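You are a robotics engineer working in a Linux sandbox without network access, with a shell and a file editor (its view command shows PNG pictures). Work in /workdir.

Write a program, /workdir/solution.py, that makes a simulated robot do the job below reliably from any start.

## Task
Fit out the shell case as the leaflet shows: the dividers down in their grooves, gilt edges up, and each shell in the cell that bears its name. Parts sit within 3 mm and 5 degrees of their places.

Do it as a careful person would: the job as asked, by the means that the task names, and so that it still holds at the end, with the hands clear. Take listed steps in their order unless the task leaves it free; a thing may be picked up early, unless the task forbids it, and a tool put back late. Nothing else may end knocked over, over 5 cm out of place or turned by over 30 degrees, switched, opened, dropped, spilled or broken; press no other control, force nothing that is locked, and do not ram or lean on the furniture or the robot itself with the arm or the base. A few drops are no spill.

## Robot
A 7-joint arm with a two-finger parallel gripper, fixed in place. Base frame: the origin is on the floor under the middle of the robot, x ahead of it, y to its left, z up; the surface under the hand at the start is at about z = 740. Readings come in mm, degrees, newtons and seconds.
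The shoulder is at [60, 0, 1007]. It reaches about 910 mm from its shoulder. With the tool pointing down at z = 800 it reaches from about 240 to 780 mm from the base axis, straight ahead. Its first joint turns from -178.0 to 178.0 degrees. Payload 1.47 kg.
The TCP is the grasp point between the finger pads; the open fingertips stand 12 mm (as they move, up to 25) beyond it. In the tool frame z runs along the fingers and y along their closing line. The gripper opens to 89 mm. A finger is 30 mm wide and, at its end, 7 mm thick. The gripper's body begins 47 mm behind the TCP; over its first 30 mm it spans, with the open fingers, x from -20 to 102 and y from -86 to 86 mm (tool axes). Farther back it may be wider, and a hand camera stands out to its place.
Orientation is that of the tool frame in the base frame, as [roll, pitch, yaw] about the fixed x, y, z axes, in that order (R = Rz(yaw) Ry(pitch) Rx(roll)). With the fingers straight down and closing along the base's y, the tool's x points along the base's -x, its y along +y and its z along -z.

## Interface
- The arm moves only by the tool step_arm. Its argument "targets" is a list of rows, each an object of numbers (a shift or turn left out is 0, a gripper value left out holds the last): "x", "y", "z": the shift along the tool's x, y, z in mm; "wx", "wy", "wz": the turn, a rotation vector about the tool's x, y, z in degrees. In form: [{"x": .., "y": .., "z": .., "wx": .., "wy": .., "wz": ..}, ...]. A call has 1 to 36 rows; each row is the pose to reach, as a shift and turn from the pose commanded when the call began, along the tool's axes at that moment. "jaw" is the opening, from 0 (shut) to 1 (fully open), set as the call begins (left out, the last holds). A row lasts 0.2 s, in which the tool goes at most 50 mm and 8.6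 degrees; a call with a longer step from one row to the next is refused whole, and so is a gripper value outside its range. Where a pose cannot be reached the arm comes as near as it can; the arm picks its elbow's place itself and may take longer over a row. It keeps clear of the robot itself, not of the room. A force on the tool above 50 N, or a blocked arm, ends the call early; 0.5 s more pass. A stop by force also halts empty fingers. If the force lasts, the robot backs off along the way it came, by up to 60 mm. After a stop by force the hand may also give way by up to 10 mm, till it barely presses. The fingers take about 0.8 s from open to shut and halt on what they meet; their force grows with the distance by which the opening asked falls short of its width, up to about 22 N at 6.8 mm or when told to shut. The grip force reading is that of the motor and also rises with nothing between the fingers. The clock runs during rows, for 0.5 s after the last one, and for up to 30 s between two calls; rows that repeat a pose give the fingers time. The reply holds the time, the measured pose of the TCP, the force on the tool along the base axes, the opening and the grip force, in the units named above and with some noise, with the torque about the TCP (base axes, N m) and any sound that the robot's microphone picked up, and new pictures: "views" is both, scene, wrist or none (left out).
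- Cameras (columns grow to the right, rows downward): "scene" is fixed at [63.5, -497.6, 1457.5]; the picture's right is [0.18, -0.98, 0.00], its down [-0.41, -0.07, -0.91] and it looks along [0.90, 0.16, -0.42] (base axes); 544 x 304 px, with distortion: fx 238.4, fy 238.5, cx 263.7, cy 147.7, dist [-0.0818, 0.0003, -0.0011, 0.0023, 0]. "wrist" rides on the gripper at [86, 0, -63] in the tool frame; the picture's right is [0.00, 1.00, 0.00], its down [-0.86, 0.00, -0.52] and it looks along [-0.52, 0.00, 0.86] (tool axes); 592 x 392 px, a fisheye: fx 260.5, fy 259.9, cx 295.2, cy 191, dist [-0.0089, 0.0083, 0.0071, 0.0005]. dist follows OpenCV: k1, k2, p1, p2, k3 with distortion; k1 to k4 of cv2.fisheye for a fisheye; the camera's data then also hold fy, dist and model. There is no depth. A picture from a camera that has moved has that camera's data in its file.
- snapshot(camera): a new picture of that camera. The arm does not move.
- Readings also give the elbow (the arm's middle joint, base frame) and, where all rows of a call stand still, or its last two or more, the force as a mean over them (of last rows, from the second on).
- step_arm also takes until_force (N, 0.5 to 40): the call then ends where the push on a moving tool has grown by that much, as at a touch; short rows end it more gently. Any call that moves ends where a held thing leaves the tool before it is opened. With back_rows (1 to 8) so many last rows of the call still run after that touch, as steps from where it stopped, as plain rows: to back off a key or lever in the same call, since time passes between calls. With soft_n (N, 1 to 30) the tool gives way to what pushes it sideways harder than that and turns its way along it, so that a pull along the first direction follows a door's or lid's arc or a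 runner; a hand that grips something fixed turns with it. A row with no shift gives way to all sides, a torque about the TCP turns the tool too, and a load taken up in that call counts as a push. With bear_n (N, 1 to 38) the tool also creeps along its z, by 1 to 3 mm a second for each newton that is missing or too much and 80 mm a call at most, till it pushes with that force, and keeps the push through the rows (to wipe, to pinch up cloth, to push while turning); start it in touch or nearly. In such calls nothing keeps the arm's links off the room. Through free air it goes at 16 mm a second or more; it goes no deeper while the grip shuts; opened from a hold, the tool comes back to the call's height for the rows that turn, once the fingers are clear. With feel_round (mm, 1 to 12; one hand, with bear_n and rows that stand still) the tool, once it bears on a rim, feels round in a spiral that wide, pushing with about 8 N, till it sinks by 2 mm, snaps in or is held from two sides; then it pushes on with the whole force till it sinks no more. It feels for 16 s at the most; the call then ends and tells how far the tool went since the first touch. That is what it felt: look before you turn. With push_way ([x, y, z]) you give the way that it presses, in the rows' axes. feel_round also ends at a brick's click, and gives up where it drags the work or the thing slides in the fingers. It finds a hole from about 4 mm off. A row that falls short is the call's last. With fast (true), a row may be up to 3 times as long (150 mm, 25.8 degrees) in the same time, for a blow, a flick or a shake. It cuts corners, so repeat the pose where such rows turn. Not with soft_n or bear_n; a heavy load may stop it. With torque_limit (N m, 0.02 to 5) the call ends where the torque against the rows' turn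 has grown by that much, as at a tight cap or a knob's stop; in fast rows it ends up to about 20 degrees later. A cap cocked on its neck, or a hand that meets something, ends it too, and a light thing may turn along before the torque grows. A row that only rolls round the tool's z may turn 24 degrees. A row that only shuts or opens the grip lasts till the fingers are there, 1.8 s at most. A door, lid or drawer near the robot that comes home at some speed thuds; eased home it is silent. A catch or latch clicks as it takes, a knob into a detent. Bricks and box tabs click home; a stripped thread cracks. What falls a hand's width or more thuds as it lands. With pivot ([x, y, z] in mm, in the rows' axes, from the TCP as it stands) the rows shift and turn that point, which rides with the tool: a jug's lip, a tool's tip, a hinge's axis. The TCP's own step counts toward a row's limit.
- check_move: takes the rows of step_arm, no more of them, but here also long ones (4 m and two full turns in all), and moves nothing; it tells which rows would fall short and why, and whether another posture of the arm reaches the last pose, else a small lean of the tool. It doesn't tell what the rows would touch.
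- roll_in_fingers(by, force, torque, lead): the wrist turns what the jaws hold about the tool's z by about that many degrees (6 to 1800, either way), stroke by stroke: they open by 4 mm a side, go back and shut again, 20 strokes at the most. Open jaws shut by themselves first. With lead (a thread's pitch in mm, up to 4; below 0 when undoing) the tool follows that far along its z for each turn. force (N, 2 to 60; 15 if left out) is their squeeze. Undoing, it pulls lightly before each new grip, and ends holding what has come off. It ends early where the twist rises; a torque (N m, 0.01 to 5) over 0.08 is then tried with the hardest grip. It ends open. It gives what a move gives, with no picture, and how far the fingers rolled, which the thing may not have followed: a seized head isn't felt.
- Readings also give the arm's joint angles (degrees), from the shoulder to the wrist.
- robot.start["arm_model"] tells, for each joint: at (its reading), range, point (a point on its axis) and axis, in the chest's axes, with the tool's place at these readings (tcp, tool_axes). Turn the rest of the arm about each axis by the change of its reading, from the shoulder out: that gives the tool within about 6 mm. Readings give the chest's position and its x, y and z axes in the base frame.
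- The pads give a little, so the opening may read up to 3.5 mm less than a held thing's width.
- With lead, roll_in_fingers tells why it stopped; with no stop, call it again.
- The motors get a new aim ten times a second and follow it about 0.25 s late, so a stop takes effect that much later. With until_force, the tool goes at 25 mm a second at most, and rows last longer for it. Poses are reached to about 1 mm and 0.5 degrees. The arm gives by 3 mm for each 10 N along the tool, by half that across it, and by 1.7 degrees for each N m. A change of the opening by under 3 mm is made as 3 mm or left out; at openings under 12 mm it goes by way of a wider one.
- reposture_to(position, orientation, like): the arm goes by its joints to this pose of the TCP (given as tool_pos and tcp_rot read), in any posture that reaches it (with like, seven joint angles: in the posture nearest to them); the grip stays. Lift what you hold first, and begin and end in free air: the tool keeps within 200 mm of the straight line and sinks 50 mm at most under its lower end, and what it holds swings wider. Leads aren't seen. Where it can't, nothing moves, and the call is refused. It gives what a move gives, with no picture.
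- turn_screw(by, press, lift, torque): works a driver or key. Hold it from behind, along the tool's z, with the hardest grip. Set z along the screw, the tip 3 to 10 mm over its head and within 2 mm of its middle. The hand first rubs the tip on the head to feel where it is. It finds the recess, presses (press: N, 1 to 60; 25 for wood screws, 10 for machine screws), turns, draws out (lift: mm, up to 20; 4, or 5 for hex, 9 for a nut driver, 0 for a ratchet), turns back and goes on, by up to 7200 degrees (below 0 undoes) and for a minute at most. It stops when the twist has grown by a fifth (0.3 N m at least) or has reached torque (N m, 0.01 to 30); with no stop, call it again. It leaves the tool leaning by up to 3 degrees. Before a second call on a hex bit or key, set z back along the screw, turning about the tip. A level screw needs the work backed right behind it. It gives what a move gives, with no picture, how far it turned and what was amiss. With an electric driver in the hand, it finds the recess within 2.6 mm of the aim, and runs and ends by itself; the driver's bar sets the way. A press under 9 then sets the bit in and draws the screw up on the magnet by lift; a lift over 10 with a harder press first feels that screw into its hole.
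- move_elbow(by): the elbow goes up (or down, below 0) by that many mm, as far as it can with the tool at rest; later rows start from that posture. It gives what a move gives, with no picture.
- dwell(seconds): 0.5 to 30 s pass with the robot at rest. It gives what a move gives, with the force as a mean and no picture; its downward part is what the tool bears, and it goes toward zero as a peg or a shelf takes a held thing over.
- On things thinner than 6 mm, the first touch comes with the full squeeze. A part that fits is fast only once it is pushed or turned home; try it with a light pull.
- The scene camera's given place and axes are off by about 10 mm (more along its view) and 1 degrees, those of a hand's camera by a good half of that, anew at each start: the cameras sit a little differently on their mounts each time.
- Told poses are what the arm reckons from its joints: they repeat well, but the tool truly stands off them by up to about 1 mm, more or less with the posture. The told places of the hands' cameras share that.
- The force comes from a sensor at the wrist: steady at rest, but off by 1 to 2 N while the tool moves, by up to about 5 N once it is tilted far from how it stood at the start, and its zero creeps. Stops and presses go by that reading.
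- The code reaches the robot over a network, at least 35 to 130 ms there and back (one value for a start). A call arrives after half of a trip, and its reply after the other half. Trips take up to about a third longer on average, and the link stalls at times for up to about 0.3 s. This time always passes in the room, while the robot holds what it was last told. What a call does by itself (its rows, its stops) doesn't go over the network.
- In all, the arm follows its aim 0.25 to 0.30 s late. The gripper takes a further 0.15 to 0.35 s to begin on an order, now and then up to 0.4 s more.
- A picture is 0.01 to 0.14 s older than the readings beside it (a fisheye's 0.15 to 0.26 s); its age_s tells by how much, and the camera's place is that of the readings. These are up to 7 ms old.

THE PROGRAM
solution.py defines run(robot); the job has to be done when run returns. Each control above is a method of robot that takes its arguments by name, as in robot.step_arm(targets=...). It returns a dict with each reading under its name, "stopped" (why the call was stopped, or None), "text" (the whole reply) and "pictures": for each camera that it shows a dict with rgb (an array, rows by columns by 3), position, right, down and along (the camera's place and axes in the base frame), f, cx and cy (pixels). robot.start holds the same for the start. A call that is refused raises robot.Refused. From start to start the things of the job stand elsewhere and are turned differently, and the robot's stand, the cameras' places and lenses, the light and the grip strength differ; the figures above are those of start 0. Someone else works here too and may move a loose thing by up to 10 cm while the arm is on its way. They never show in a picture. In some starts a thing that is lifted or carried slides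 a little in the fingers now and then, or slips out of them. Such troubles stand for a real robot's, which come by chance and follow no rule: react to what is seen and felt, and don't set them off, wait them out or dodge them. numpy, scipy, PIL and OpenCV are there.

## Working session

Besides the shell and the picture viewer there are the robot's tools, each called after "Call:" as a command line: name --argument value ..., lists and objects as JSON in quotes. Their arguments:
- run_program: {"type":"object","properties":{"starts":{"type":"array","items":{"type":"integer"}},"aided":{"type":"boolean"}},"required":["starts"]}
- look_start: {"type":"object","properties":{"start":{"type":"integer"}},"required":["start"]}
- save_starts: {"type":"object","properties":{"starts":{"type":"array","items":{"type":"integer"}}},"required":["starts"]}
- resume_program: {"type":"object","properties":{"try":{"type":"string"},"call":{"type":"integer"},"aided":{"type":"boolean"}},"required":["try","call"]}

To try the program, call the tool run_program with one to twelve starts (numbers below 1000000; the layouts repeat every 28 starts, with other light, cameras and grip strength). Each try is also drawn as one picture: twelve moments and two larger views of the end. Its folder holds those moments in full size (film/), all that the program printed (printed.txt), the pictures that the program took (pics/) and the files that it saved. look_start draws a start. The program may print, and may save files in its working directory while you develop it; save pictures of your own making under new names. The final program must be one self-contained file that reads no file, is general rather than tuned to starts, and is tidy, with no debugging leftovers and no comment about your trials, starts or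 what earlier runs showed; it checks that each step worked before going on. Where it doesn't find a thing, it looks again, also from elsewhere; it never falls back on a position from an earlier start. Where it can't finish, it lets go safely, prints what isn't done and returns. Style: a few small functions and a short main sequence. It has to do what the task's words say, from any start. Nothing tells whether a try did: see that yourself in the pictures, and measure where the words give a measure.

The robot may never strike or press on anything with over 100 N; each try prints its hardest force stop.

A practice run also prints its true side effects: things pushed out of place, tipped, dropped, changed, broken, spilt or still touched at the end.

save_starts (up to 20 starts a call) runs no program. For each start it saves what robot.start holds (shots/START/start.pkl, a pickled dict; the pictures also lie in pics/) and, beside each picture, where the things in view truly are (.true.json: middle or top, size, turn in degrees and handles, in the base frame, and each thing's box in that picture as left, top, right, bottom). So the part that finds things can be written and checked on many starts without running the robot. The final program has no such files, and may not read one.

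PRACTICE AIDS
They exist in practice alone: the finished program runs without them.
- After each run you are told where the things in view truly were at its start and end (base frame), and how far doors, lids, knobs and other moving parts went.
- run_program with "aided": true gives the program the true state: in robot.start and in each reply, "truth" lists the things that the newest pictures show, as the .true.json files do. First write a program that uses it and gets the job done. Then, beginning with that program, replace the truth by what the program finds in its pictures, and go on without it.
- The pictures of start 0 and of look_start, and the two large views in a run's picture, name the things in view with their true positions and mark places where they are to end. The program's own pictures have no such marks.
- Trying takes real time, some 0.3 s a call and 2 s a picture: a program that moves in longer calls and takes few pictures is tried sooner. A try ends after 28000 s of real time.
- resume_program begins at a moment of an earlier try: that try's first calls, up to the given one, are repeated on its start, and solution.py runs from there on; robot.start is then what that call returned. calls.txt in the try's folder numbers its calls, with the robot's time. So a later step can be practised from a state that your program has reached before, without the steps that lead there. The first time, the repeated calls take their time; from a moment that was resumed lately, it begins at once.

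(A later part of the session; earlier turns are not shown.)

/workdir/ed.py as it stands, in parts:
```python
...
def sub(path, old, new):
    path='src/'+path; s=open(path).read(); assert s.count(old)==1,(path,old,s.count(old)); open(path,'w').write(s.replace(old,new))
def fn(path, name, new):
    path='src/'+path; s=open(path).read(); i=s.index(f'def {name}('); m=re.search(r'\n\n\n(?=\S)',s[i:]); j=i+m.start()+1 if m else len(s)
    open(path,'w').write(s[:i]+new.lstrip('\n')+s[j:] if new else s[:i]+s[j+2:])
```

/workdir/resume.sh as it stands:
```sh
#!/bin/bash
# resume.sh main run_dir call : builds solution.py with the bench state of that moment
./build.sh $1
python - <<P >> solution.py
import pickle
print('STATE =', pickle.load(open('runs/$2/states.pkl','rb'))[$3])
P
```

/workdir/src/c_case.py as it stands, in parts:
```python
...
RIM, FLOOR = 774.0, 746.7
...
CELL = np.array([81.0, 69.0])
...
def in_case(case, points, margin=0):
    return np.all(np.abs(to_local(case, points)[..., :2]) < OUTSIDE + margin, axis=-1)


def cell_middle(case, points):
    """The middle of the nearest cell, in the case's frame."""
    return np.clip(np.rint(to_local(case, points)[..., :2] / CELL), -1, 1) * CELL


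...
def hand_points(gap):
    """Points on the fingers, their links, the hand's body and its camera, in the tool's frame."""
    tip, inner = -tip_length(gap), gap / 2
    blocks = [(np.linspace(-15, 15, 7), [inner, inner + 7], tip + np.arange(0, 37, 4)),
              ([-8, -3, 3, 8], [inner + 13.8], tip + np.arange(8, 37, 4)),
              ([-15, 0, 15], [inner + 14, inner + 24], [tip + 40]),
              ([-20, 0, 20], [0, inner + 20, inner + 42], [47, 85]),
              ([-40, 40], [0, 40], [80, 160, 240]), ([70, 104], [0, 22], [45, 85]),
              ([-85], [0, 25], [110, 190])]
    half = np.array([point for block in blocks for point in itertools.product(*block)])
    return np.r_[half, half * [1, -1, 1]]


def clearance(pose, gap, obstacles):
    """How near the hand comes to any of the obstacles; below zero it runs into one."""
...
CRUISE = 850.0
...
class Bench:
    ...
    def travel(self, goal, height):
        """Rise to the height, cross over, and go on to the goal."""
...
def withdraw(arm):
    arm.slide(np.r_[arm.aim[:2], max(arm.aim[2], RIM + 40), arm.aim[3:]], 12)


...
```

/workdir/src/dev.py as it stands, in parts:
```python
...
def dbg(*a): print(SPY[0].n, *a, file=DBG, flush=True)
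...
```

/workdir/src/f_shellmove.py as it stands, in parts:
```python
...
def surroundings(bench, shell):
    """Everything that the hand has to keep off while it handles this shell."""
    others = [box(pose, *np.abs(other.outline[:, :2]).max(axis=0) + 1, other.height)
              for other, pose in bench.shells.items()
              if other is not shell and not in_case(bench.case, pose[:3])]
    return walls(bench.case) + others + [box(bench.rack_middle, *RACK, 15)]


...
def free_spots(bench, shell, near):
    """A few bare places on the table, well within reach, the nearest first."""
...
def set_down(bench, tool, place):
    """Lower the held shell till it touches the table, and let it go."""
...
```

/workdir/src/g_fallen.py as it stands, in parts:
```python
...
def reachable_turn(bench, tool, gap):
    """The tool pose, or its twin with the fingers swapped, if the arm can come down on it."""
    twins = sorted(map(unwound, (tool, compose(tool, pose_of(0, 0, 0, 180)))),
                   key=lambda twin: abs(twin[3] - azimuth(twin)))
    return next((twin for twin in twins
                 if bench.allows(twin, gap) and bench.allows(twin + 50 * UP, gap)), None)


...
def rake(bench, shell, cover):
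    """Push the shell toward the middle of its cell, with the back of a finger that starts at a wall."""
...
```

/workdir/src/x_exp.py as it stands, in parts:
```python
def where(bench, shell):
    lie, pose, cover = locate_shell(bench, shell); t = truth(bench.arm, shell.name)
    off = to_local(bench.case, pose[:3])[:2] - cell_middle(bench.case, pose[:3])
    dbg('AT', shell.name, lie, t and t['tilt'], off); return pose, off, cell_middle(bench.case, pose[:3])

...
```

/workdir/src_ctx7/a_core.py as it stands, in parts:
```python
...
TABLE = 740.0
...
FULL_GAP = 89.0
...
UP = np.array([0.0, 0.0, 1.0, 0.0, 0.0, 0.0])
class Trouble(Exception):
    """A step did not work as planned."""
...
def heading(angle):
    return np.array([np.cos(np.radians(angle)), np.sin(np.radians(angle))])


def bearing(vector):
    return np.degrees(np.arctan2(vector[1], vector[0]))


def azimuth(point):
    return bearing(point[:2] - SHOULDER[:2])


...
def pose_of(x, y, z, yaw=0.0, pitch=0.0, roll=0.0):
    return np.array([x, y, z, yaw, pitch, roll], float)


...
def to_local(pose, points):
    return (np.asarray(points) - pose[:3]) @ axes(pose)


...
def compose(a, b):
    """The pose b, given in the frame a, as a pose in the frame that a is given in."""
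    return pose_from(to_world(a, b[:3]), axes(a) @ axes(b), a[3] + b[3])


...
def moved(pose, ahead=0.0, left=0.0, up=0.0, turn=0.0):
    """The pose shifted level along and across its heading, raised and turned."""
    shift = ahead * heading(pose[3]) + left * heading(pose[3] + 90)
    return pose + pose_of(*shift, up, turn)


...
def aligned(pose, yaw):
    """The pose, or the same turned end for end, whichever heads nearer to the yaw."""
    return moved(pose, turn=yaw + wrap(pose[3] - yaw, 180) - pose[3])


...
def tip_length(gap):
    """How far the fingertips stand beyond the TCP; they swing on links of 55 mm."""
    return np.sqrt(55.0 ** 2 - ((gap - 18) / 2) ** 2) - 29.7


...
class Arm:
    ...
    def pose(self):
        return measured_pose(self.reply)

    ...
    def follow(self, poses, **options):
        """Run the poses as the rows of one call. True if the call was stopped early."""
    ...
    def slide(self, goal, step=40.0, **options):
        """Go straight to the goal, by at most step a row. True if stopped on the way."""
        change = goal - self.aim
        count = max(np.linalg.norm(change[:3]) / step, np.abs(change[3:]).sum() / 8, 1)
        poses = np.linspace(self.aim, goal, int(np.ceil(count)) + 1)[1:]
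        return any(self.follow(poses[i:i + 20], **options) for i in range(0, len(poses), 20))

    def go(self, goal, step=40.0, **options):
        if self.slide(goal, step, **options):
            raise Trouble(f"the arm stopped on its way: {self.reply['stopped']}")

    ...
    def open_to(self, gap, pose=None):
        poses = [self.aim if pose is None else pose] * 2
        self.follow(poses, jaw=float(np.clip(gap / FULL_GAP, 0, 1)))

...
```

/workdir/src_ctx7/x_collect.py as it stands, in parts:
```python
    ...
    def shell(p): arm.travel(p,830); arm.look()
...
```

```bash
cd /workdir && cat src/g_fallen.py src/h_place.py src/x_main.py src/dev.py src/x_rec.py src/x_drop.py
```

```text
# ---------------------------------------------------------------- shells that have slipped out

def cover_grips(bench, shell, cover):
    """Ways to grip what covers these points with the fingers upright: cost, gap, width, tool pose.

    The deeper the fingers get and the more room they have, the less it costs.
    """
    middle, obstacles = cover.mean(axis=0), surroundings(bench, shell)
    floor = FLOOR if in_case(bench.case, middle) else TABLE
    for turn, ahead in itertools.product(range(-90, 90, 10), (0, -7, 7)):
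        frame = moved(pose_of(*middle[:2], 0, aligned(bench.case, azimuth(middle))[3] + turn), ahead)
        spots = to_local(frame, cover)
        spots = spots[np.abs(spots[:, 0]) < 15.5]
        right, left = (spots[side > side.max() - 1.5] for side in (-spots[:, 1], spots[:, 1]))
        width = left[:, 1].max() - right[:, 1].min()
        askew = max(left[:, 0].min() - right[:, 0].max(), right[:, 0].min() - left[:, 0].max(), 0)
        fair = 30 * askew / max(width, 1) + 0.1 * width + 0.3 * abs(ahead)
        for level, high in ((floor + 1, 0), (TABLE + 16.5, 3), (RIM - 6.5, 6), (RIM + 1.2, 10)):
            for room, aside, tight in ((12, 0, 0), (7, 0, 1), (7, 2, 2), (7, -2, 2), (3, 0, 3),
                                       (3, 2, 5), (3, -2, 5), (0, 0, 6), (-3, 0, 9)):
                tool = moved(frame, 0, left[:, 1].max() - width / 2 + aside, level + tip_length(width))
                if width + room < FULL_GAP and clearance(tool, width + room, obstacles) > 0.5:
                    tool = reachable_turn(bench, tool, width + room)
                    if tool is not None:
                        yield fair + high + tight, width + room, width, tool
                    break


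def reachable_turn(bench, tool, gap):
    """The tool pose, or its twin with the fingers swapped, if the arm can come down on it."""
    twins = sorted(map(unwound, (tool, compose(tool, pose_of(0, 0, 0, 180)))),
                   key=lambda twin: abs(twin[3] - azimuth(twin)))
    return next((twin for twin in twins
                 if bench.allows(twin, gap) and bench.allows(twin + 50 * UP, gap)), None)


def lift_out(bench, shell, gap, width, tool):
    """Grip the shell from this tool pose, and lay it on a bare place of the table."""
    arm = bench.arm
    goals = (reachable_turn(bench, pose_of(*spot[:2], TABLE + tip_length(width), tool[3]), gap)
             for spot in free_spots(bench, shell, tool))
    goal = next((goal for goal in goals if goal is not None), None)
    if goal is None:
        raise Trouble(f"there is no bare place for the {shell.name}")
    over = np.r_[tool[:2], RIM + 30 + tip_length(gap), tool[3:]]
    arm.open_to(gap)
    bench.travel(over, CRUISE)
    if arm.slide(tool, 1.5, until_force=4):
        arm.slide(arm.aim + 0.7 * UP)
    bench.taken_at = arm.aim
    arm.open_to(max(width - 30, 0))
    dbg('  snatch', shell.name, 'tips', round(tool[2] - tip_length(width) - FLOOR), 'short', round(arm.pose[2] - tool[2], 1), 'gap', round(gap), 'w', round(width), 'got', arm.gap, arm.holding, arm.force)
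    if not arm.holding:
        arm.open_to(arm.gap + 4)
        withdraw(arm)
        return
    bench.in_hand, hanging = shell, arm.pose[2] - TABLE
    arm.go(arm.aim + 45 * UP, 5)
    bench.travel(np.r_[goal[:2], TABLE + hanging + 10, goal[3:]], 0)
    set_down(bench, goal, pose_of(*goal[:2], TABLE))


def rake(bench, shell, cover):
    """Push the shell toward the middle of its cell, with the back of a finger that starts at a wall."""
    arm, spots = bench.arm, to_local(bench.case, cover)[:, :2]
    middle = cell_middle(bench.case, cover.mean(axis=0))
    off = (spots.min(axis=0) + spots.max(axis=0)) / 2 - middle
    depth = RIM - FLOOR - min(shell.height - 10, 10)
    lean = np.degrees(np.arcsin((depth + 3) / FULL_GAP))
    for axis in np.argsort(-np.abs(off)):
        if abs(off[axis]) < 1.5:
            continue
        out, half = np.eye(2)[axis] * np.sign(off[axis]), CELL / 2 - 3
        spot = np.where(out, out * (half - 1.2), np.clip(off, 17 - half, half - 17)) + middle
        finger = compose(bench.case, pose_of(*spot, -depth, bearing(out) - 90, 0, lean))
        start = reachable_turn(bench, compose(finger, pose_of(0, FULL_GAP / 2, tip_length(FULL_GAP))), FULL_GAP)
        if start is None:
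            continue
        bench.travel(start + 32 * UP, CRUISE)
        arm.slide(start, 1.5, until_force=2.5)
        height = arm.pose[2] - start[2]
        room = half[axis] - abs(off[axis]) - np.ptp(spots[:, axis]) / 2
        way = min(abs(off[axis]), 20) + (0.5 if height > 1 else max(room - 8, 0))
        dbg('  rake', shell.name, axis, off, 'room', round(room, 1), 'h', round(height, 1), 'way', round(way, 1))
        arm.slide(arm.aim + 0.8 * UP - pose_of(*way * heading(finger[3] + 90), 0), 2, until_force=3)
        withdraw(arm)
        off[axis] = 0


def fish_out(bench, shell, cover, tries):
    """Take one step toward getting the shell away from the case: grip it, or rake it free."""
    ways = sorted(cover_grips(bench, shell, cover),
                  key=lambda way: way[0] + 0.3 * (tries % 4) * (way[3][2] - FLOOR))
    if in_case(bench.case, cover.mean(axis=0)) and (tries % 2 or not ways):
        rake(bench, shell, cover)
    elif ways:
        lift_out(bench, shell, *ways[tries // 4 % len(ways)][1:])
    else:
        raise Trouble(f"there is no way to take hold of the {shell.name}")


def hinged(axis, pitch, gap, back=0.0):
    """The tool pose that leans by the pitch and has its pads, near their tips, on the axis."""
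    return compose(axis + pose_of(0, 0, 0, 0, pitch), pose_of(-back, 0, tip_length(gap) - 7))


def fits(bench, shell, tools, gap):
    """Whether the hand can take these poses on the table, and rise from them."""
    obstacles = surroundings(bench, shell)
    return all(bench.allows(tool, gap) and bench.allows(tool + 60 * UP, gap)
               and clearance(tool, gap, obstacles) > 0.5 for tool in tools)


def rim_grip(bench, shell, pose):
    """For a shell on its back: the grip by its rim that leans back, and the tool pose; or None.

    The shell is to stand on the edge behind the fingers, which had best be a broad one.
    """
    def broad(grip):
        spots = to_local(grip.middle, shell.outline)
        return np.ptp(spots[spots[:, 0] < spots[:, 0].min() + 1, 1])

    grips = [Grip(shell, turn, 0) for turn in range(0, 360, 18)]
    grips = [grip for grip in grips if not grip.skew and grip.square]
    for grip in grips:
        axis = unwound(compose(pose + (shell.height - 2) * UP, grip.middle))
        tool = hinged(axis, -33, grip.width)
        if broad(grip) > 0.7 * max(map(broad, grips)) and fits(bench, shell, [tool], grip.span + 14):
            return grip, tool
    return None


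def wall_stand(bench, shell, grip):
    """Where the held shell can stand on edge, its back to the case's wall: the axis of the grip."""
    height = TABLE - to_local(grip.middle, shell.outline)[:, 0].min()
    stands = []
    for turn, along in itertools.product(range(0, 360, 90), (0, 35, -35, 65, -65)):
        facing = np.r_[bench.case[:2], height, bench.case[3] + turn, 0, 0]
        stands.append(unwound(moved(facing, -OUTSIDE[turn % 180 // 90] - shell.height + 2, along)))
    for axis in sorted(stands, key=lambda axis: distance(axis, bench.shells[shell])):
        tools = [hinged(axis, pitch, grip.width, 8) for pitch in (-15, 20, 55)]
        tools += [hinged(moved(axis, -50), pitch, grip.width) for pitch in (-15, 55)]
        if fits(bench, shell, tools, grip.width + 8) and all(
                distance(moved(axis, -back), pose) > 55 for back in (0, 50)
                for other, pose in bench.shells.items()
                if other is not shell and not in_case(bench.case, pose[:3])):
            return axis
    raise Trouble(f"there is no room to turn the {shell.name} over")


def turn_over(bench, shell, grip, tool):
    """Turn the shell over in two quarter turns; between them it stands on edge against the case."""
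    arm = bench.arm
    find_case(bench)
    axis, back = wall_stand(bench, shell, grip), max(24 - shell.height, 0)
    arm.open_to(grip.span + 14)
    bench.travel(tool + 40 * UP, CRUISE)
    if arm.feel_down(tool, 0) > 2:
        raise Trouble(f"the fingers came down on something by the {shell.name}")
    close_on(bench, grip.width - 9, f"the {shell.name}")
    bench.in_hand, width = shell, arm.gap
    stand = hinged(axis, 55, width)
    bench.travel(moved(stand, -8, up=15), CRUISE)
    arm.feel_down(moved(stand, -8), 4, 2.5)
    dbg('  stand', arm.pose - moved(stand, -8), arm.gap)
    stand[2] = arm.pose[2] + 1
    arm.go(moved(stand, -8))
    arm.slide(moved(stand, 2), 1, until_force=2)
    dbg('  wall', relative(stand * [1, 1, 1, 1, 0, 0], arm.pose)[:3], arm.force)
    axis = axis + np.r_[(arm.pose - hinged(axis, 55, width))[:3], 0, 0, 0] - 0.7 * UP
    bench.leave(np.r_[axis[:2], TABLE, axis[3:]])
    arm.open_to(width + 3, hinged(axis, 55, width))
    PEEK(arm, shell, 'opened')
    arm.follow([hinged(axis, pitch, width, back * (55 - pitch) / 70) for pitch in np.linspace(55, -15, 11)[1:]])
    PEEK(arm, shell, 'swung')
    close_on(bench, grip.width - 9, f"the {shell.name}")
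    bench.in_hand = shell
    axis = moved(axis, -50)
    arm.go(moved(arm.aim, -8, up=8))
    arm.go(hinged(axis + 15 * UP, 55, width, back))
    PEEK(arm, shell, 'turned')
    set_down(bench, hinged(axis - 8 * UP, 55, width, back), np.r_[moved(axis, -8)[:2], TABLE, axis[3:]])


def roll_over(bench, shell, cover):
    """Roll a shell that lies on its side by a sixth of a turn, always the same way. False if stuck."""
    arm, middle = bench.arm, cover.mean(axis=0)
    axis = aligned(pose_of(*middle, bearing(np.linalg.svd(cover - middle, False)[2][0])), bench.roll_axis)
    spots = to_local(axis, cover)
    flanks = spots[np.abs(spots[:, 0]) < 15, 1]
    width, bench.roll_axis = np.ptp(flanks), axis[3]
    axis = moved(np.r_[axis[:2], TABLE + width / 2, axis[3:]], left=flanks.min() + width / 2)
    for turn in sorted((0, 180), key=lambda turn: abs(wrap(axis[3] + turn - azimuth(axis)))):
        start, end = (unwound(compose(axis + pose_of(0, 0, 0, 0, 0, roll), pose_of(0, 0, 0, turn)))
                      for roll in (-22, 35))
        beyond = (width / 2 - (width / 2 + 10) * np.sin(np.radians(22))) / np.cos(np.radians(22))
        start, end = (compose(pose, (tip_length(width) - beyond) * UP) for pose in (start, end))
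        if fits(bench, shell, [start + 2 * UP, end + 6 * UP], width + 6):
            arm.open_to(width + 6)
            bench.travel(compose(start, 35 * UP), CRUISE)
            arm.go(compose(start, 3 * UP), 8)
            ground = arm.feel_down(compose(start, 3 * UP) - 3 * UP, 3, 2)
            arm.go(start + ground * UP + 0.3 * UP)
            close_on(bench, 0, f"the {shell.name}")
            bench.in_hand = shell
            dbg('  roll', shell.name, 'w', round(width, 1), 'got', arm.gap, 'ground', round(ground, 1))
            arm.go(arm.aim + 8 * UP, 4)
            arm.go(end + 9 * UP)
            arm.feel_down(end, 3, 2)
            bench.leave(pose_of(*axis[:2], TABLE))
            arm.open_to(arm.gap + 6, arm.aim + 2.5 * UP)
            arm.go(compose(arm.aim, 25 * UP), 8)
            withdraw(arm)
            return True
    return False


def right_shell(bench, shell, lie, pose, cover):
    """Take one step toward having a fallen shell on the table lie the right way up."""
    if lie == "back" and rim_grip(bench, shell, pose):
        turn_over(bench, shell, *rim_grip(bench, shell, pose))
    elif lie == "back":
        return restage(bench, shell, pose, rim_grip)
    elif not roll_over(bench, shell, cover):
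        return restage(bench, shell, pose, lambda *_: True)
    return True


# ---------------------------------------------------------------- each shell to its place

def survey(bench):
    """Look over the table from all stations, and note where each of the shells shows best."""
    views = [bench.look_from(pose) for pose in STATIONS]

    def spot(shell):
        return best_of(spot_shell(view, shell, bench.case, list(bench.shells.values())) for view in views)

    for shell in sorted(SHELLS, key=lambda shell: -spot(shell)[0]):
        bench.shells[shell] = spot(shell)[1]


def hiding_places(bench, shell):
    """Where to look for the shell: its last place, then the likeliest nearby, then all over."""
    tried = [pose for other, pose in bench.shells.items() if other is not shell]
    form = shell.upset() if shell in bench.fallen else shell
    yield bench.shells[shell]
    views = [bench.look_down(bench.shells[shell], 260), find_case(bench)]
    for count in range(5):
        if count == 2:
            views += [bench.look_from(pose) for pose in STATIONS]
        score, spot = best_of(spot_shell(view, form, bench.case, tried) for view in views)
        dbg('  spot', shell.name, round(score, 2), spot[:2])
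        if score > 0.12 or count >= 2:
            tried.append(spot)
            yield spot
        if count == 3:
            tried = []


def lies_upright(bench, view, shell, seen):
    least = 0.6 if shell not in bench.fallen else 0.85 if shell.rolls else 0.72
    if seen.score < 0.15 or seen.share < least or not 0.92 < seen.size < 1.055:
        return False
    if shell.name != "olive":
        return True
    back = speckles(view, shell, seen.pose)
    first = bench.backs.setdefault(shell, back)
    return cv2.matchTemplate(back, first[3:-3, 5:-5], cv2.TM_CCOEFF_NORMED).max() > 0.5


def view_shell(bench, shell):
    """Look straight down on the shell's place; gives how it lies, its pose, and what it covers."""
    view = bench.look_down(bench.shells[shell], 170)
    if in_case(bench.case, bench.shells[shell][:3]) and not sees_case(bench, view):
        find_case(bench)
        view = bench.look_down(bench.shells[shell], 170)
    near = bench.shells[shell]
    near = pose_of(*near[:2], FLOOR if in_case(bench.case, near[:3]) else TABLE)
    seen = measure_shell(view, shell, near, bench.case)
    dbg(' see', shell.name, np.round(seen[:3], 2).tolist(), seen.pose[:4])
    if lies_upright(bench, view, shell, seen):
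        return "upright", seen.pose, to_world(seen.pose, shell.outline)
    if shell not in bench.fallen and not in_case(bench.case, near[:3]):
        return None, seen.pose if seen.score > 0.08 else near, None
    if not shell.rolls:
        seen = measure_shell(view, shell.upset(), near, bench.case)
        dbg(' back', shell.name, np.round(seen[:3], 2).tolist(), seen.pose[:4])
        if seen.score > 0.15 and seen.share > 0.7 and 0.95 < seen.size < 1.06:
            return "back", seen.pose, to_world(seen.pose, shell.outline)
    cover = silhouette(bench, view, shell.upset(), near)
    dbg(' cover', shell.name, len(cover), len(cover) and cover.mean(axis=0))
    if not 250 < len(cover) < 3200:
        return None, near, None
    return "askew", np.r_[cover.mean(axis=0)[:2], seen.pose[2:]], cover


def locate_shell(bench, shell):
    """Find and measure the shell; gives how it lies, its pose, and the points that it covers."""
    bench.arm.open_to(FULL_GAP)
    last = bench.shells[shell]
    for place in hiding_places(bench, shell):
        for _ in range(3):
            bench.shells[shell] = place
            lie, place, cover = view_shell(bench, shell)
            if distance(place, bench.shells[shell]) < 10:
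                break
        bench.shells[shell] = place if lie else last
        if lie:
            bench.fallen |= {shell} if lie != "upright" else set()
            return lie, place, cover
    bench.fallen.add(shell)
    raise Trouble(f"the {shell.name} is not to be seen")


def place_shell(bench, shell):
    """Move the shell until it is seen in its place. True if it was there already."""
    draws = tries = 0
    for moves in range(30):
        lie, pose, cover = locate_shell(bench, shell)
        place, upright = shell_place(bench.case, shell), lie == "upright"
        shift, twist = distance(pose, place), abs(wrap(pose[3] - place[3]))
        t = truth(bench.arm, shell.name); dbg('LIE', shell.name, lie, t and (t['tilt'], t['centre']))
        if upright and in_case(bench.case, pose[:3]): dbg('OFF', shell.name, relative(place, pose)[:2], round(wrap(pose[3] - place[3]), 1))
        if upright and shift < 2.1 + 0.08 * draws and twist < 3 + 0.2 * draws:
            return moves == 0
        if upright and shift < 25 and (shell.wide or twist < 40):
            if twist > 3.5 and shell.name == "cowrie":
                place = shell_place(bench.case, shell, 0)
            draw_shell(bench, shell, pose, place, draws // 3)
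            draws = min(draws + 1, 6)
        elif upright and (grip := direct_grip(bench, shell, pose)):
            take_shell(bench, shell, pose, grip)
            lay_in_cell(bench, shell, grip)
        elif in_case(bench.case, pose[:3]) or not (
                restage(bench, shell, pose, direct_grip) if upright
                else right_shell(bench, shell, lie, pose, cover)):
            fish_out(bench, shell, cover, tries)
            tries += 1
    raise Trouble(f"the {shell.name} does not stay in its place")


# ---------------------------------------------------------------- the job

def attempt(bench, step, *arguments, tries=3):
    """Run a step, anew after any trouble. Gives its result; raises the last trouble."""
    for left in reversed(range(tries)):
        try:
            return step(bench, *arguments)
        except Trouble as trouble:
            dbg('TROUBLE', trouble)
            let_go(bench)
            if not left:
                raise


def lay_out_shells(bench, order):
    """Go through all shells once. Gives how many had to be moved, and what is amiss."""
    moved_ones, amiss = 0, []
    for shell in order:
        try:
            moved_ones += not attempt(bench, place_shell, shell, tries=2)
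        except Trouble as trouble:
            amiss.append(str(trouble))
    return moved_ones, amiss


def run(robot):
    bench = Bench(robot)
    try:
        attempt(bench, get_bearings)
        for index in range(len(GROOVES)):
            attempt(bench, fit_divider, index)
        bench.divided = True
        survey(bench)
        source = np.mean(list(bench.shells.values()), axis=0)
        order = sorted(SHELLS, key=lambda shell: -distance(shell_place(bench.case, shell), source))
        for _ in range(3):
            dbg('ROUND')
            changes, amiss = lay_out_shells(bench, order)
            if not changes:
                break
            for kind, groove in GROOVES[2:]:
                pressed_home(bench, kind, groove)
        print("Not done:", amiss) if amiss else print("Done.")
    except Trouble as trouble:
        print("Not done:", trouble)
    bench.arm.open_to(FULL_GAP)
    find_case(bench)

# ---- development hooks
import pickle, traceback
LOG = []
np.set_printoptions(precision=1, suppress=True, linewidth=200)
DBG = open('dbg.txt', 'w')
SPY = []
def dbg(*a): print(SPY[0].n, *a, file=DBG, flush=True)
def truth(arm, name):
    return next((q for q in arm.reply.get('truth') or [] if name in q['name']), None)
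PEEKING = False
def PEEK(arm, shell, what):
    if PEEKING:
        arm.follow([arm.aim] * 2, views='wrist'); t = truth(arm, shell.name); dbg('  peek', what, t and (t['centre'], t['tilt']), arm.gap)
KNOWN={'stopped','text','t','tool_pos','tcp_rot','force','ft_torque','finger_gap','grip_force','joint angles','elbow','chest position','chest axes','pictures','truth','mean force',"joints allow a turn about the tool's z of",'arm_model'}
class Spy:
    def __init__(s, robot):
        s._r = robot; s.start = robot.start; s.Refused = robot.Refused; s.n = 0; s.out = open('calls_log.txt', 'w')
        LOG.append(('start', robot.start)); SPY[:] = [s]
    def __getattr__(s, name):
        f = getattr(s._r, name)
        def g(**kw):
            import sys
            fr = sys._getframe(1).f_locals
            r = f(**kw); s.n += 1
            st = [x.name for x in traceback.extract_stack()[:-1] if x.name not in ('follow', 'g', 'go', 'slide', '<genexpr>')]
            st = st[len(st) - st[::-1].index('run'):] if 'run' in st else st
            if 'tool_pos' in r:
                print(s.n, r['t'], '>'.join(st[-3:]), np.round(measured_pose(r), 1).tolist(), 'e', (np.round(measured_pose(r) - fr['poses'][-1], 1)[:4].tolist() if 'poses' in fr else ''), 'F', r['force'], r['ft_torque'], 'g', r['finger_gap'], r['grip_force'], 'j', [round(j) for j in r['joint angles']], {k: v for k, v in kw.items() if k not in ('targets', 'views')}, (r['stopped'] or '')[:60], [(k[:40], str(v)[:90]) for k, v in r.items() if k not in KNOWN and not k.startswith('stopped')] or '', file=s.out, flush=True)
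            if 'held thing left' in (r.get('stopped') or ''): dbg('LOST', r['t'], '>'.join(st[-3:]), measured_pose(r), 'gap', r['finger_gap'])
            for q in r.get('truth') or []:
                key = (q['name'], q['tilt'] // 6)
                if q['tilt'] > 5 and ('shell' in q['name'] or 'divider' in q['name'] or 'star' in q['name']) and 'leaflet' not in q['name'] and key not in TILTS: TILTS.add(key); dbg('TILT', q['name'], q['centre'], q['yaw'], q['tilt'])
            if BENCH: STATES[s.n] = state_of(BENCH[0])
            if r.get('pictures'): LOG.append(((s.n, st), dict(r, mount=fr['self'].mount.copy())))
            return r
        return g
BENCH, STATES, TILTS, BACKS = [], {}, set(), {}
_told = told_mount
def told_mount(reply): return np.zeros(6) if 'STATE' in globals() else _told(reply)
_init = Bench.__init__
def _bench_init(self, robot):
    _init(self, robot); BENCH[:] = [self]
    if 'STATE' in globals():
        for k, v in STATE.items():
            if k == 'shells': self.shells = {q: np.array(v[q.name]) for q in SHELLS if q.name in v}
            elif k == 'backs': self.backs = {q: np.float32(v[q.name]) for q in SHELLS if q.name in v}
            elif k == 'fallen': self.fallen = {q for q in SHELLS if q.name in v}
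            elif k == 'in_hand': self.in_hand = next((q for q in SHELLS if q.name == v), None)
            elif k == 'mount': setattr(self.arm, k, np.array(v))
            else: setattr(self, k, np.array(v) if isinstance(v, list) else v)
        self.arm.aim = self.arm.pose
Bench.__init__ = _bench_init
def state_of(b):
    L = lambda v: np.round(v, 3).tolist() if isinstance(v, (np.ndarray, np.floating)) else v
    d = {k: L(v) for k, v in vars(b).items() if k not in ('arm', 'shells', 'fallen', 'in_hand', 'backs')}
    return dict(d, backs={q.name: BACKS.setdefault(id(v), np.round(v, 2).tolist()) for q, v in b.backs.items()}, fallen=[q.name for q in b.fallen], in_hand=b.in_hand and b.in_hand.name, mount=L(b.arm.mount), shells={q.name: L(v) for q, v in b.shells.items()})
_run = run
def run(robot):
    try:
        _run(Spy(robot))
    finally:
        pickle.dump(LOG, open('log.pkl', 'wb')); pickle.dump(STATES, open('states.pkl', 'wb'))

def run(robot):
    global PEEKING
    bench = Bench(robot); arm = bench.arm
    PEEKING = True
    find_case(bench)
    todo = [s for s in SHELLS if s in bench.fallen]
    for s in todo:
        t = truth(arm, s.name)
        if t: bench.shells[s] = pose_of(t['centre'][0] + 8, t['centre'][1] - 25, TABLE); s.top = t['centre'][2]
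    todo.sort(key=lambda s: -getattr(s, 'top', 0))
    for shell in todo:
        tries = 0
        try:
            for step in range(7):
                lie, pose, cover = locate_shell(bench, shell)
                t = truth(arm, shell.name); dbg('LIE', shell.name, lie, t and (t['tilt'], t['centre']), 'off', to_local(bench.case, pose[:3])[:2] - cell_middle(bench.case, pose[:3]))
                if not in_case(bench.case, pose[:3]): dbg('OUT', shell.name, step); break
                try: fish_out(bench, shell, cover, tries)
                except Trouble as e: dbg('TROUBLE', e); let_go(bench)
                tries += 1
        except Trouble as e:
            dbg('TROUBLE', e); let_go(bench)

def run(robot):
    bench = Bench(robot); arm = bench.arm
    get_bearings(bench)
    for index in range(4): attempt_div(bench, index)
    bench.divided = True; survey(bench); dbg('SURVEYED')
    rng = np.random.default_rng(int(abs(bench.case[0] * 100)))
    for k in rng.permutation(9)[:7]:
        shell = SHELLS[k]
        try:
            pose = locate_shell(bench, shell)[0].pose
            grip = direct_grip(bench, shell, pose) or next(spare_grips(bench, shell, pose))
            take_shell(bench, shell, pose, grip)
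            spot = compose(bench.case, pose_of(*rng.uniform(-1, 1, 2) * (INSIDE - 5), 0))
            way = unit(spot[:3] * [1, 1, 0] - pose[:3] * [1, 1, 0])
            goal = unwound(pose_of(*spot[:2], arm.aim[2], azimuth(spot) + rng.uniform(-90, 90)))
            w = np.r_[way, 0, 0, 0]
            bench.travel(goal - 25 * w, 0)
            arm.follow([goal + d * w for d in (10, 45, 70)], jaw=min(1, (arm.gap + 12) / FULL_GAP))
            bench.in_hand = None; bench.fallen.add(shell); bench.shells[shell] = spot
            arm.open_to(FULL_GAP); bench.look_down(spot, 200); t = truth(arm, shell.name)
            if t:
                p = np.array(t['centre'], float); loc = to_local(bench.case, p)
                dbg('DROP', shell.name, 'cell', cell_middle(bench.case, p) / CELL, 'off', loc[:2] - cell_middle(bench.case, p), 'z', round(p[2] - FLOOR), 'yaw', round(wrap(t['yaw'] - bench.case[3])), 'tilt', t['tilt'])
        except Trouble as e:
            dbg('TROUBLE', e); let_go(bench)
    find_case(bench)
def attempt_div(bench, index):
    for _ in range(3):
        try: return fit_divider(bench, index)
        except Trouble as e: dbg('TROUBLE', e); let_go(bench)
```

```bash
cd /workdir && cat ed.py res.py summ.py && cat > /tmp/e1.py <<'EOF'
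from ed import *
sub('c_case.py', """[inner, inner + 7], tip + np.arange(0, 37, 4)),
              ([-8, -3, 3, 8], [inner + 13.8], tip + np.arange(8, 37, 4)),""",
"""inner + np.array([0, 3.5, 7]), tip + np.arange(0, 37, 4)),
              ([-8, -3, 3, 8], [inner + 10.4, inner + 13.8], tip + np.arange(8, 37, 4)),""")
EOF
python /tmp/e1.py; cat runs/033_start119/dbg.txt | cut -c1-170 | head -70
```

```text
import re
def sub(path, old, new):
    path='src/'+path; s=open(path).read(); assert s.count(old)==1,(path,old,s.count(old)); open(path,'w').write(s.replace(old,new))
def fn(path, name, new):
    path='src/'+path; s=open(path).read(); i=s.index(f'def {name}('); m=re.search(r'\n\n\n(?=\S)',s[i:]); j=i+m.start()+1 if m else len(s)
    open(path,'w').write(s[:i]+new.lstrip('\n')+s[j:] if new else s[:i]+s[j+2:])
# res.py main run_dir call : like resume.sh, adding the olive's first sighting where the state lacks it
import sys,pickle,re,subprocess
from lib import *
main,d,call=sys.argv[1],sys.argv[2],int(sys.argv[3])
st=dict(pickle.load(open(f'runs/{d}/states.pkl','rb'))[call])
if not st.get('backs'):
    run,s=d[:3],int(d.split('start')[1]); L=RL(run,s); sh=SHELLS[-1]
    for l in open(f'runs/{d}/dbg.txt'):
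        if re.match(r'(\d+)  see olive',l):
            k=int(l.split()[0]); v=VV(L[k][1]); near=pose_of(*[float(x) for x in re.findall(r'\[([^\]]*)\]',l)[-1].split()][:3])
            st['backs']={'olive':np.round(speckles(v,sh,measure_shell(v,sh,near,np.array(st['case'])).pose).astype(float),2).tolist()}; break
for a in sys.argv[4:]: exec(a)
subprocess.run(['./build.sh',main]); open('solution.py','a').write(f'STATE = {st}\n')
import sys,glob,re
for d in sorted(glob.glob(f'runs/{sys.argv[1]}_start*'),key=lambda d:int(d.split('start')[1])):
    L=open(d+'/dbg.txt').read().splitlines()
    last=open(d+'/calls_log.txt').read().splitlines()[-1].split()[:2]
    print('==',d[5:],last,'draws',sum(' draw ' in l for l in L),'lowers',sum(' lower ' in l for l in L),open(d+'/printed.txt').read().strip()[-200:])
    for l in L:
        if re.search('LOST|TILT|TROUBLE|NOTE',l) and not re.search('LOST.*(draw_shell|come_free)',l): print('   ',l.replace('the arm stopped on its way: stopped in row','st').replace('; the commanded pose is now the measured one','')[:150])
1 TILT small scallop shell [533.0, 60.0, 767.0] 45.0 44
1 TILT small whelk shell [571.0, 168.0, 756.0] 23.0 90
1 TILT small cockle shell [543.0, -71.0, 755.0] 85.0 163
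1 TILT small red starfish [618.0, -4.0, 768.0] 15.0 39
1 TILT small turret shell [605.0, -57.0, 753.0] -9.0 100
1 TILT small urchin shell [545.0, 12.0, 757.0] 179.0 180
1 TILT small olive shell [655.0, -54.0, 769.0] -40.0 69
6  see olive [0.25, 0.34, 0.92] [649.6 -55.9 746.7 361. ]
6  cover olive 719 [653.5 -51.  758.7]
10  see olive [0.33, 0.45, 0.91] [649.  -55.9 746.7 356.6]
10  cover olive 597 [654.7 -53.2 758.7]
10 LIE olive askew (69, [655.0, -54.0, 769.0]) off [-26.8 -19.4]
20 TILT small turret shell [605.0, -57.0, 752.0] -8.0 95
22 TILT small olive shell [655.0, -55.0, 771.0] -90.0 90
22   snatch olive tips 1 short 2.0 gap 40 w 28 got 25.2 True [-5.6  1.4  1.4]
23 TILT shell case [611.0, -3.0, 779.0] -90.0 8
23 TILT long divider [645.0, -1.0, 795.0] 90.0 8
23 TILT short divider [610.0, -42.0, 796.0] 1.0 11
23 TILT small scallop shell [539.0, 59.0, 778.0] 39.0 53
23 TILT small cockle shell [549.0, -73.0, 781.0] 85.0 158
23 TILT small red starfish [621.0, -6.0, 793.0] 24.0 48
23 TILT small urchin shell [552.0, 9.0, 774.0] 179.0 172
23 TILT small olive shell [657.0, -55.0, 814.0] -85.0 88
24 TILT small red starfish [593.0, -148.0, 769.0] 15.0 46
32  see olive [0.36, 0.3, 1.02] [ 618.  -200.7  740.   193.8]
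32  cover olive 1590 [ 626.5 -198.3  752. ]
32 LIE olive askew (93, [630.0, -199.0, 771.0]) off [118.2  21.3]
32 OUT olive 1
45  see starfish [0.31, 0.36, 1.03] [ 597.5 -147.5  746.7  660.4]
45  back starfish [0.34, 0.23, 1.0] [ 594.6 -148.2  746.7  455.5]
45  cover starfish 1260 [ 596.2 -145.   758.7]
49  see starfish [0.65, 0.36, 0.93] [ 593.6 -142.2  746.7  599.1]
49  back starfish [0.62, 0.42, 1.0] [ 597.  -149.1  746.7  584. ]
49  cover starfish 1228 [ 596.2 -146.2  758.7]
49 LIE starfish askew (39, [594.0, -148.0, 768.0]) off [ 2.5 14.4]
60 TILT small red starfish [596.0, -150.0, 775.0] 8.0 77
60 TILT small olive shell [644.0, -200.0, 755.0] -166.0 178
60   snatch starfish tips 1 short 2.6 gap 54 w 42 got 19.6 True [5.  0.7 0.8]
61 TILT small red starfish [595.0, -152.0, 820.0] 84.0 89
65 TILT small red starfish [392.0, -130.0, 763.0] -178.0 110
66 TILT small red starfish [392.0, -125.0, 747.0] 177.0 157
73  see starfish [0.67, 0.65, 1.07] [ 395.8 -123.5  740.   465.8]
73  back starfish [0.65, 0.69, 1.01] [ 396.1 -123.7  740.   537.8]
73  cover starfish 1295 [ 396. -124.  752.]
73 LIE starfish askew (157, [392.0, -125.0, 747.0]) off [ -16.5 -117.2]
73 OUT starfish 1
86  see scallop [0.34, 0.66, 1.17] [492.5 -89.8 746.7 553.8]
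86  back scallop [0.38, 0.32, 1.01] [494.8 -80.8 746.7 360.5]
86  cover scallop 1692 [494.9 -83.4 758.7]
92  see scallop [0.44, 0.33, 1.04] [496.1 -80.3 746.7 353.4]
92  back scallop [0.4, 0.42, 0.95] [496.6 -81.1 746.7 348.1]
92  cover scallop 1867 [495.  -86.  758.7]
92 LIE scallop askew (46, [495.0, -81.0, 768.0]) off [23.6 -2.9]
102 TILT small urchin shell [506.0, -130.0, 757.0] 178.0 178
104   snatch scallop tips 1 short 20.3 gap 56 w 44 got 30.8 True [-2.  -2.9  5.3]
105 LOST 743.3 fish_out>lift_out [494.8 -88.4 804.8  -1.4  -0.1  -0.3] gap 20.4
105 TILT small scallop shell [495.0, -86.0, 780.0] -4.0 92
105 TROUBLE the arm stopped on its way: stopped in row 4: the held thing left the tool; the commanded pose is now the measured one
107 TILT small scallop shell [495.0, -83.0, 768.0] -8.0 99
108 TILT small scallop shell [495.0, -80.0, 767.0] -15.0 105
109 TILT small scallop shell [493.0, -61.0, 753.0] -34.0 167
113  see scallop [0.17, 0.52, 1.06] [494.4 -58.9 746.7 506.9]
113  back scallop [0.22, 0.51, 0.99] [494.5 -61.2 746.7 146.9]
113  cover scallop 2110 [494.8 -59.4 758.7]
119  see scallop [0.32, 0.67, 1.1] [494.4 -60.6 746.7 147.7]
119  back scallop [0.33, 0.66, 1.02] [494.1 -60.7 746.7 506.7]
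119  cover scallop 2223 [495.7 -59.9 758.7]
119 LIE scallop askew (167, [493.0, -61.0, 753.0]) off [ 3.5 -3.3]
123 TILT small scallop shell [493.0, -62.0, 753.0] -33.0 174
123   rake scallop 0 [ 5.1 -3.1] room 5.4 h 5.2 way 5.6
```

```bash
cd /workdir && cat > /tmp/e1.py <<'EOF'
from ed import *
fn('g_fallen.py','cover_grips','''
def cover_grips(bench, shell, cover, top):
    """Ways to grip what covers these points up to this height: cost, gap, least gap, tool pose.

    The deeper the upright fingers get and the more room they have, the less it costs.
    """
    middle, obstacles = cover.mean(axis=0), surroundings(bench, shell)
    floor = FLOOR if in_case(bench.case, middle) else TABLE
    levels = ((floor + 1, 0), (TABLE + 16.5, 3), (RIM - 6.5, 6), (RIM + 2.5, 10))
    for turn, ahead in itertools.product(range(-90, 90, 10), (0, -7, 7)):
        frame = moved(pose_of(*middle[:2], 0, aligned(bench.case, azimuth(middle))[3] + turn), ahead)
        spots = to_local(frame, cover)
        spots = spots[np.abs(spots[:, 0]) < 15.5]
        right, left = (spots[side > side.max() - 1.5] for side in (-spots[:, 1], spots[:, 1]))
        width = left[:, 1].max() - right[:, 1].min()
        askew = max(left[:, 0].min() - right[:, 0].max(), right[:, 0].min() - left[:, 0].max(), 0)
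        fair = 30 * askew / max(width, 1) + 0.1 * width + 0.3 * abs(ahead)
        for level, high in (item for item in levels if item[0] < top - 3):
            for room, aside, tight in ((12, 0, 0), (7, 0, 1), (7, 2, 2), (7, -2, 2), (3, 0, 3),
                                       (3, 2, 5), (3, -2, 5), (0, 0, 6), (-3, 0, 9)):
                tool = moved(frame, 0, left[:, 1].max() - width / 2 + aside, level + tip_length(width))
                gaps = list(itertools.takewhile(lambda gap: clearance(tool, gap, obstacles) > 0.5,
                                                np.arange(min(width + room, FULL_GAP), 0, -6)))
                if gaps and gaps[-1] < max(width - 14, 6):
                    tool = reachable_turn(bench, tool, gaps[0])
                    if tool is not None:
                        yield fair + high + tight, gaps[0], gaps[-1], tool
                    break
''')
fn('g_fallen.py','lift_out','''
def lift_out(bench, shell, gap, least, tool):
    """Grip the shell from this tool pose, and lay it on a bare place of the table."""
    arm = bench.arm
    goals = (reachable_turn(bench, pose_of(*spot[:2], TABLE + tip_length(gap), tool[3]), gap)
             for spot in free_spots(bench, shell, tool))
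    goal = next((goal for goal in goals if goal is not None), None)
    if goal is None:
        raise Trouble(f"there is no bare place for the {shell.name}")
    arm.open_to(gap)
    bench.travel(np.r_[tool[:2], RIM + 30 + tip_length(gap), tool[3:]], CRUISE)
    for last in (False, True):
        if arm.slide(tool, 1.5, until_force=4):
            arm.slide(arm.aim + 0.7 * UP)
        bench.taken_at = arm.aim
        arm.open_to(least)
        dbg('  snatch', shell.name, 'tips', round(tool[2] - tip_length(gap) - FLOOR), 'short', round(arm.pose[2] - tool[2], 1), 'gap', round(gap), 'least', round(least), 'got', arm.gap, arm.holding, arm.force)
        if last or not arm.holding or arm.pose[2] < tool[2] + 6:
            break
        arm.open_to(min(arm.gap + 6, gap))
    if not arm.holding:
        arm.open_to(min(arm.gap + 4, gap))
        withdraw(arm)
        return
    bench.in_hand, hanging = shell, arm.pose[2] - FLOOR
    arm.go(arm.aim + 12 * UP, 3, until_force=5)
    arm.go(arm.aim + 33 * UP, 8)
    bench.travel(np.r_[goal[:2], TABLE + hanging + 15, goal[3:]], arm.aim[2])
    set_down(bench, goal, pose_of(*goal[:2], TABLE))
''')
fn('g_fallen.py','fish_out','''
def fish_out(bench, shell, lie, cover, tries):
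    """Take one step toward getting the shell away from the case: grip it, or rake it free."""
    top = FLOOR + shell.height if lie != "askew" or tries % 4 else np.inf
    ways = sorted(cover_grips(bench, shell, cover, top), key=lambda way: way[0])
    if in_case(bench.case, cover.mean(axis=0)) and (tries % 2 or not ways):
        rake(bench, shell, cover)
    elif ways:
        lift_out(bench, shell, *ways[tries // 4 % len(ways)][1:])
    else:
        raise Trouble(f"there is no way to take hold of the {shell.name}")
''')
sub('h_place.py','fish_out(bench, shell, cover, tries)','fish_out(bench, shell, lie, cover, tries)')
sub('x_rec.py','fish_out(bench, shell, cover, tries)','fish_out(bench, shell, lie, cover, tries)')
EOF
python /tmp/e1.py; cat src/x_exp.py; cat runs/034_start*/dbg.txt | cut -c1-170 | grep -v 'see\|back\|cover' | head -60
```

```text
def where(bench, shell):
    lie, pose, cover = locate_shell(bench, shell); t = truth(bench.arm, shell.name)
    off = to_local(bench.case, pose[:3])[:2] - cell_middle(bench.case, pose[:3])
    dbg('AT', shell.name, lie, t and t['tilt'], off); return pose, off, cell_middle(bench.case, pose[:3])

def poke(bench, shell, axis, lean, force, way, gap=FULL_GAP, wall=1.2):
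    arm = bench.arm; pose, off, middle = where(bench, shell)
    out, half = np.eye(2)[axis] * np.sign(off[axis]), CELL / 2 - 3
    spot = np.where(out, out * (half - wall), np.clip(off, 17 - half, half - 17)) + middle
    finger = compose(bench.case, pose_of(*spot, -19, bearing(out) - 90, 0, lean))
    start = reachable_turn(bench, compose(finger, pose_of(0, gap / 2, tip_length(gap))), gap)
    arm.open_to(gap); bench.travel(start + 24 * UP, CRUISE); rest = arm.force
    arm.slide(start, 1.0, until_force=force); h = arm.pose[2] - start[2] + 8.3
    if way: arm.follow([arm.aim - pose_of(*w * heading(finger[3] + 90), 0) for w in np.r_[0, np.linspace(0, way, 12)]], bear_n=force)
    dbg('POKE', axis, lean, force, way, 'tip', round(h, 1), round(arm.pose[2] - start[2] + 8.3, 1), arm.force - rest)
    withdraw(arm)

def drag(bench, shell, axis, force, way, back=8):
    arm = bench.arm; pose, off, middle = where(bench, shell)
    out = np.eye(2)[axis] * np.sign(off[axis])
    p = compose(bench.case, pose_of(*(middle + off), -14 + tip_length(0), bearing(out)))
    start = reachable_turn(bench, p, 0)
    arm.open_to(0); bench.travel(start + 24 * UP, CRUISE); rest = arm.force
    arm.slide(start, 1.0, until_force=2.5); h = arm.pose[2] - start[2] + 13.3
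    arm.follow([arm.aim - pose_of(*w * heading(p[3]), 0) for w in np.r_[0, 0, np.linspace(0, way, 12)]], bear_n=force)
    dbg('DRAG', axis, force, way, 'tip', round(h, 1), round(arm.pose[2] - start[2] + 13.3, 1), arm.force - rest)
    withdraw(arm)

def run(robot):
    bench = Bench(robot); arm = bench.arm
    find_case(bench); S = {s.name.split()[0]: s for s in SHELLS}
    for s in bench.fallen:
        t = truth(arm, s.name)
        if t: bench.shells[s] = pose_of(*t['centre'])
    u, c = S['urchin'], S['cockle']
    drag(bench, u, 1, 5, 9); poke(bench, u, 0, 13, 8, 0); poke(bench, u, 1, 13, 8, 0); poke(bench, u, 1, 13, 5, 9);  poke(bench, u, 0, 13, 5, 9); where(bench, u)
    drag(bench, c, 1, 5, 6); poke(bench, c, 1, 13, 8, 0); poke(bench, c, 1, 13, 5, 6); poke(bench, c, 0, 13, 5, 8); where(bench, c)
1 TILT small scallop shell [533.0, 60.0, 767.0] 45.0 44
1 TILT small whelk shell [571.0, 168.0, 756.0] 23.0 90
1 TILT small cockle shell [543.0, -71.0, 755.0] 85.0 163
1 TILT small red starfish [618.0, -4.0, 768.0] 15.0 39
1 TILT small turret shell [605.0, -57.0, 753.0] -9.0 100
1 TILT small urchin shell [545.0, 12.0, 757.0] 179.0 180
1 TILT small olive shell [655.0, -54.0, 769.0] -40.0 69
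12 DRAG 1 5 9 tip 20.4 20.6 [ 1.  -0.3  6. ]
23 TILT small urchin shell [545.0, 15.0, 758.0] 178.0 157
24 POKE 0 13 8 0 tip 11.6 11.6 [-4.4 -3.6 10.5]
35 TILT small urchin shell [546.0, 9.0, 757.0] 177.0 174
35 POKE 1 13 8 0 tip 19.2 19.2 [ 1.1 -0.4  1.7]
47 TILT small urchin shell [546.0, 9.0, 757.0] 177.0 173
47 POKE 1 13 5 9 tip 19.8 14.4 [-0.6 -0.7  4.3]
58 TILT small urchin shell [545.0, 15.0, 759.0] 177.0 153
60 POKE 0 13 5 9 tip 13.2 10.8 [-0.5  0.9  5.4]
78 TILT small cockle shell [545.0, -71.0, 755.0] 86.0 176
79 TILT small cockle shell [544.0, -71.0, 755.0] 86.0 168
79 DRAG 1 5 6 tip 19.2 20.0 [ 2.1 -0.3  6.3]
90 TILT small cockle shell [544.0, -71.0, 756.0] 85.0 180
90 POKE 1 13 8 0 tip 18.9 18.9 [ 0.3 -0.4  1.6]
91 TILT small turret shell [606.0, -58.0, 752.0] -8.0 93
102 TILT small olive shell [657.0, -57.0, 766.0] -42.0 58
102 POKE 1 13 5 6 tip 19.8 16.2 [-0.5 -0.5  4.4]
113 TILT small scallop shell [534.0, 61.0, 767.0] 45.0 41
113 TILT small cockle shell [541.0, -71.0, 756.0] 81.0 158
115 TILT small scallop shell [535.0, 67.0, 765.0] 48.0 35
115 TILT small cockle shell [541.0, -73.0, 757.0] 81.0 154
115 POKE 0 13 5 8 tip 13.0 9.7 [0.8 1.2 2.2]
```

```bash
cd /workdir && cat > /tmp/e1.py <<'EOF'
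from ed import *
fn('g_fallen.py','rake','''
def rake(bench, shell, cover):
    """Push the shell toward the middle of its cell, with the back of a finger that starts at a wall."""
    arm, spots = bench.arm, to_local(bench.case, cover)[:, :2]
    middle, half = cell_middle(bench.case, cover.mean(axis=0)), CELL / 2 - 3
    off = (spots.min(axis=0) + spots.max(axis=0)) / 2 - middle
    depth = RIM - FLOOR - min(shell.height - 12, 8)
    lean = np.degrees(np.arcsin((depth + 3) / FULL_GAP))
    for axis in np.argsort(-np.abs(off)):
        out = np.eye(2)[axis] * np.sign(off[axis])
        spot = np.where(out, out * (half - 1.2), np.clip(off, 17 - half, half - 17)) + middle
        finger = compose(bench.case, pose_of(*spot, -depth, bearing(out) - 90, 0, lean))
        start = compose(finger, pose_of(0, FULL_GAP / 2, tip_length(FULL_GAP)))
        start = reachable_turn(bench, start, FULL_GAP)
        if start is None or abs(off[axis]) < 1.5:
            continue
        bench.travel(start + 32 * UP, CRUISE)
        arm.slide(start, 1.5, until_force=6)
        height = arm.pose[2] - start[2]
        room = half[axis] - abs(off[axis]) - np.ptp(spots[:, axis]) / 2
        way = min(abs(off[axis]), 20) + (0.5 if height > 1 else max(room - 8, 0))
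        dbg('  rake', shell.name, axis, off, 'room', round(room, 1), 'h', round(height, 1), 'way', round(way, 1))
        path = np.linspace(arm.aim, arm.aim - pose_of(*way * heading(finger[3] + 90), 0), 12)
        arm.follow(path, **{"bear_n": 4} if height > 1 else {"until_force": 3})
        withdraw(arm)
        off[axis] = 0
''')
EOF
python /tmp/e1.py; python res.py src/x_rec.py 032_start119 359
```

```text
(no output)
```

Call:
resume_program --try "032_start119" --call 359 --aided true

```text
start 119: the program ran to its end; ended at 1492 s after 537 calls; force stops 0; side effects: none; picture: runs/035_start119/film.png
truly, at the start (base frame, mm): shell case middle [605.0, 0.0, 757.0], turned -90.0 degrees; long divider middle [553.0, 331.0, 760.0], turned 8.0 degrees; long divider middle [560.0, 283.0, 760.0], turned 8.0 degrees; short divider middle [567.0, 236.0, 760.0], turned 8.0 degrees; short divider middle [574.0, 188.0, 760.0], turned 8.0 degrees; small scallop shell middle [830.0, -319.0, 747.0], turned -6.0 degrees; small whelk shell middle [630.0, -299.0, 753.0], turned 5.0 degrees; small cockle shell middle [795.0, -186.0, 750.0], turned 119.0 degrees; small cowrie shell middle [399.0, -282.0, 750.0], turned -137.0 degrees; small red starfish middle [679.0, -204.0, 747.0], turned 78.0 degrees; small moon snail shell middle [759.0, -388.0, 750.0], turned -11.0 degrees; small turret shell middle [425.0, -83.0, 749.0], turned -41.0 degrees; small urchin shell middle [562.0, -360.0, 751.0], turned -156.0 degrees; small olive shell middle [772.0, -87.0, 750.0], turned -34.0 degrees
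truly, at the end (base frame, mm): shell case middle [605.0, 0.0, 757.0], turned -90.0 degrees; long divider middle [640.0, 0.0, 760.0], turned 90.0 degrees; long divider middle [570.0, 0.0, 760.0], turned 90.0 degrees; short divider middle [605.0, -40.0, 760.0], turned 0.0 degrees; short divider middle [605.0, 41.0, 760.0], turned 0.0 degrees; small scallop shell middle [533.0, 76.0, 753.0], turned 51.0 degrees; small whelk shell middle [571.0, 168.0, 756.0], turned 23.0 degrees; small cockle shell middle [415.0, -62.0, 749.0], turned 74.0 degrees; small cowrie shell middle [399.0, -282.0, 750.0], turned -137.0 degrees; small red starfish middle [609.0, -3.0, 753.0], turned 17.0 degrees; small moon snail shell middle [759.0, -388.0, 750.0], turned -11.0 degrees; small turret shell middle [600.0, -67.0, 753.0], turned 22.0 degrees; small urchin shell middle [545.0, 6.0, 757.0], turned 177.0 degrees; small olive shell middle [613.0, -187.0, 750.0], turned -39.0 degrees; divider block middle [563.0, 259.0, 747.0], turned 8.0 degrees; shell case leaflet middle [955.0, -54.0, 873.0], turned -91.0 degrees
```

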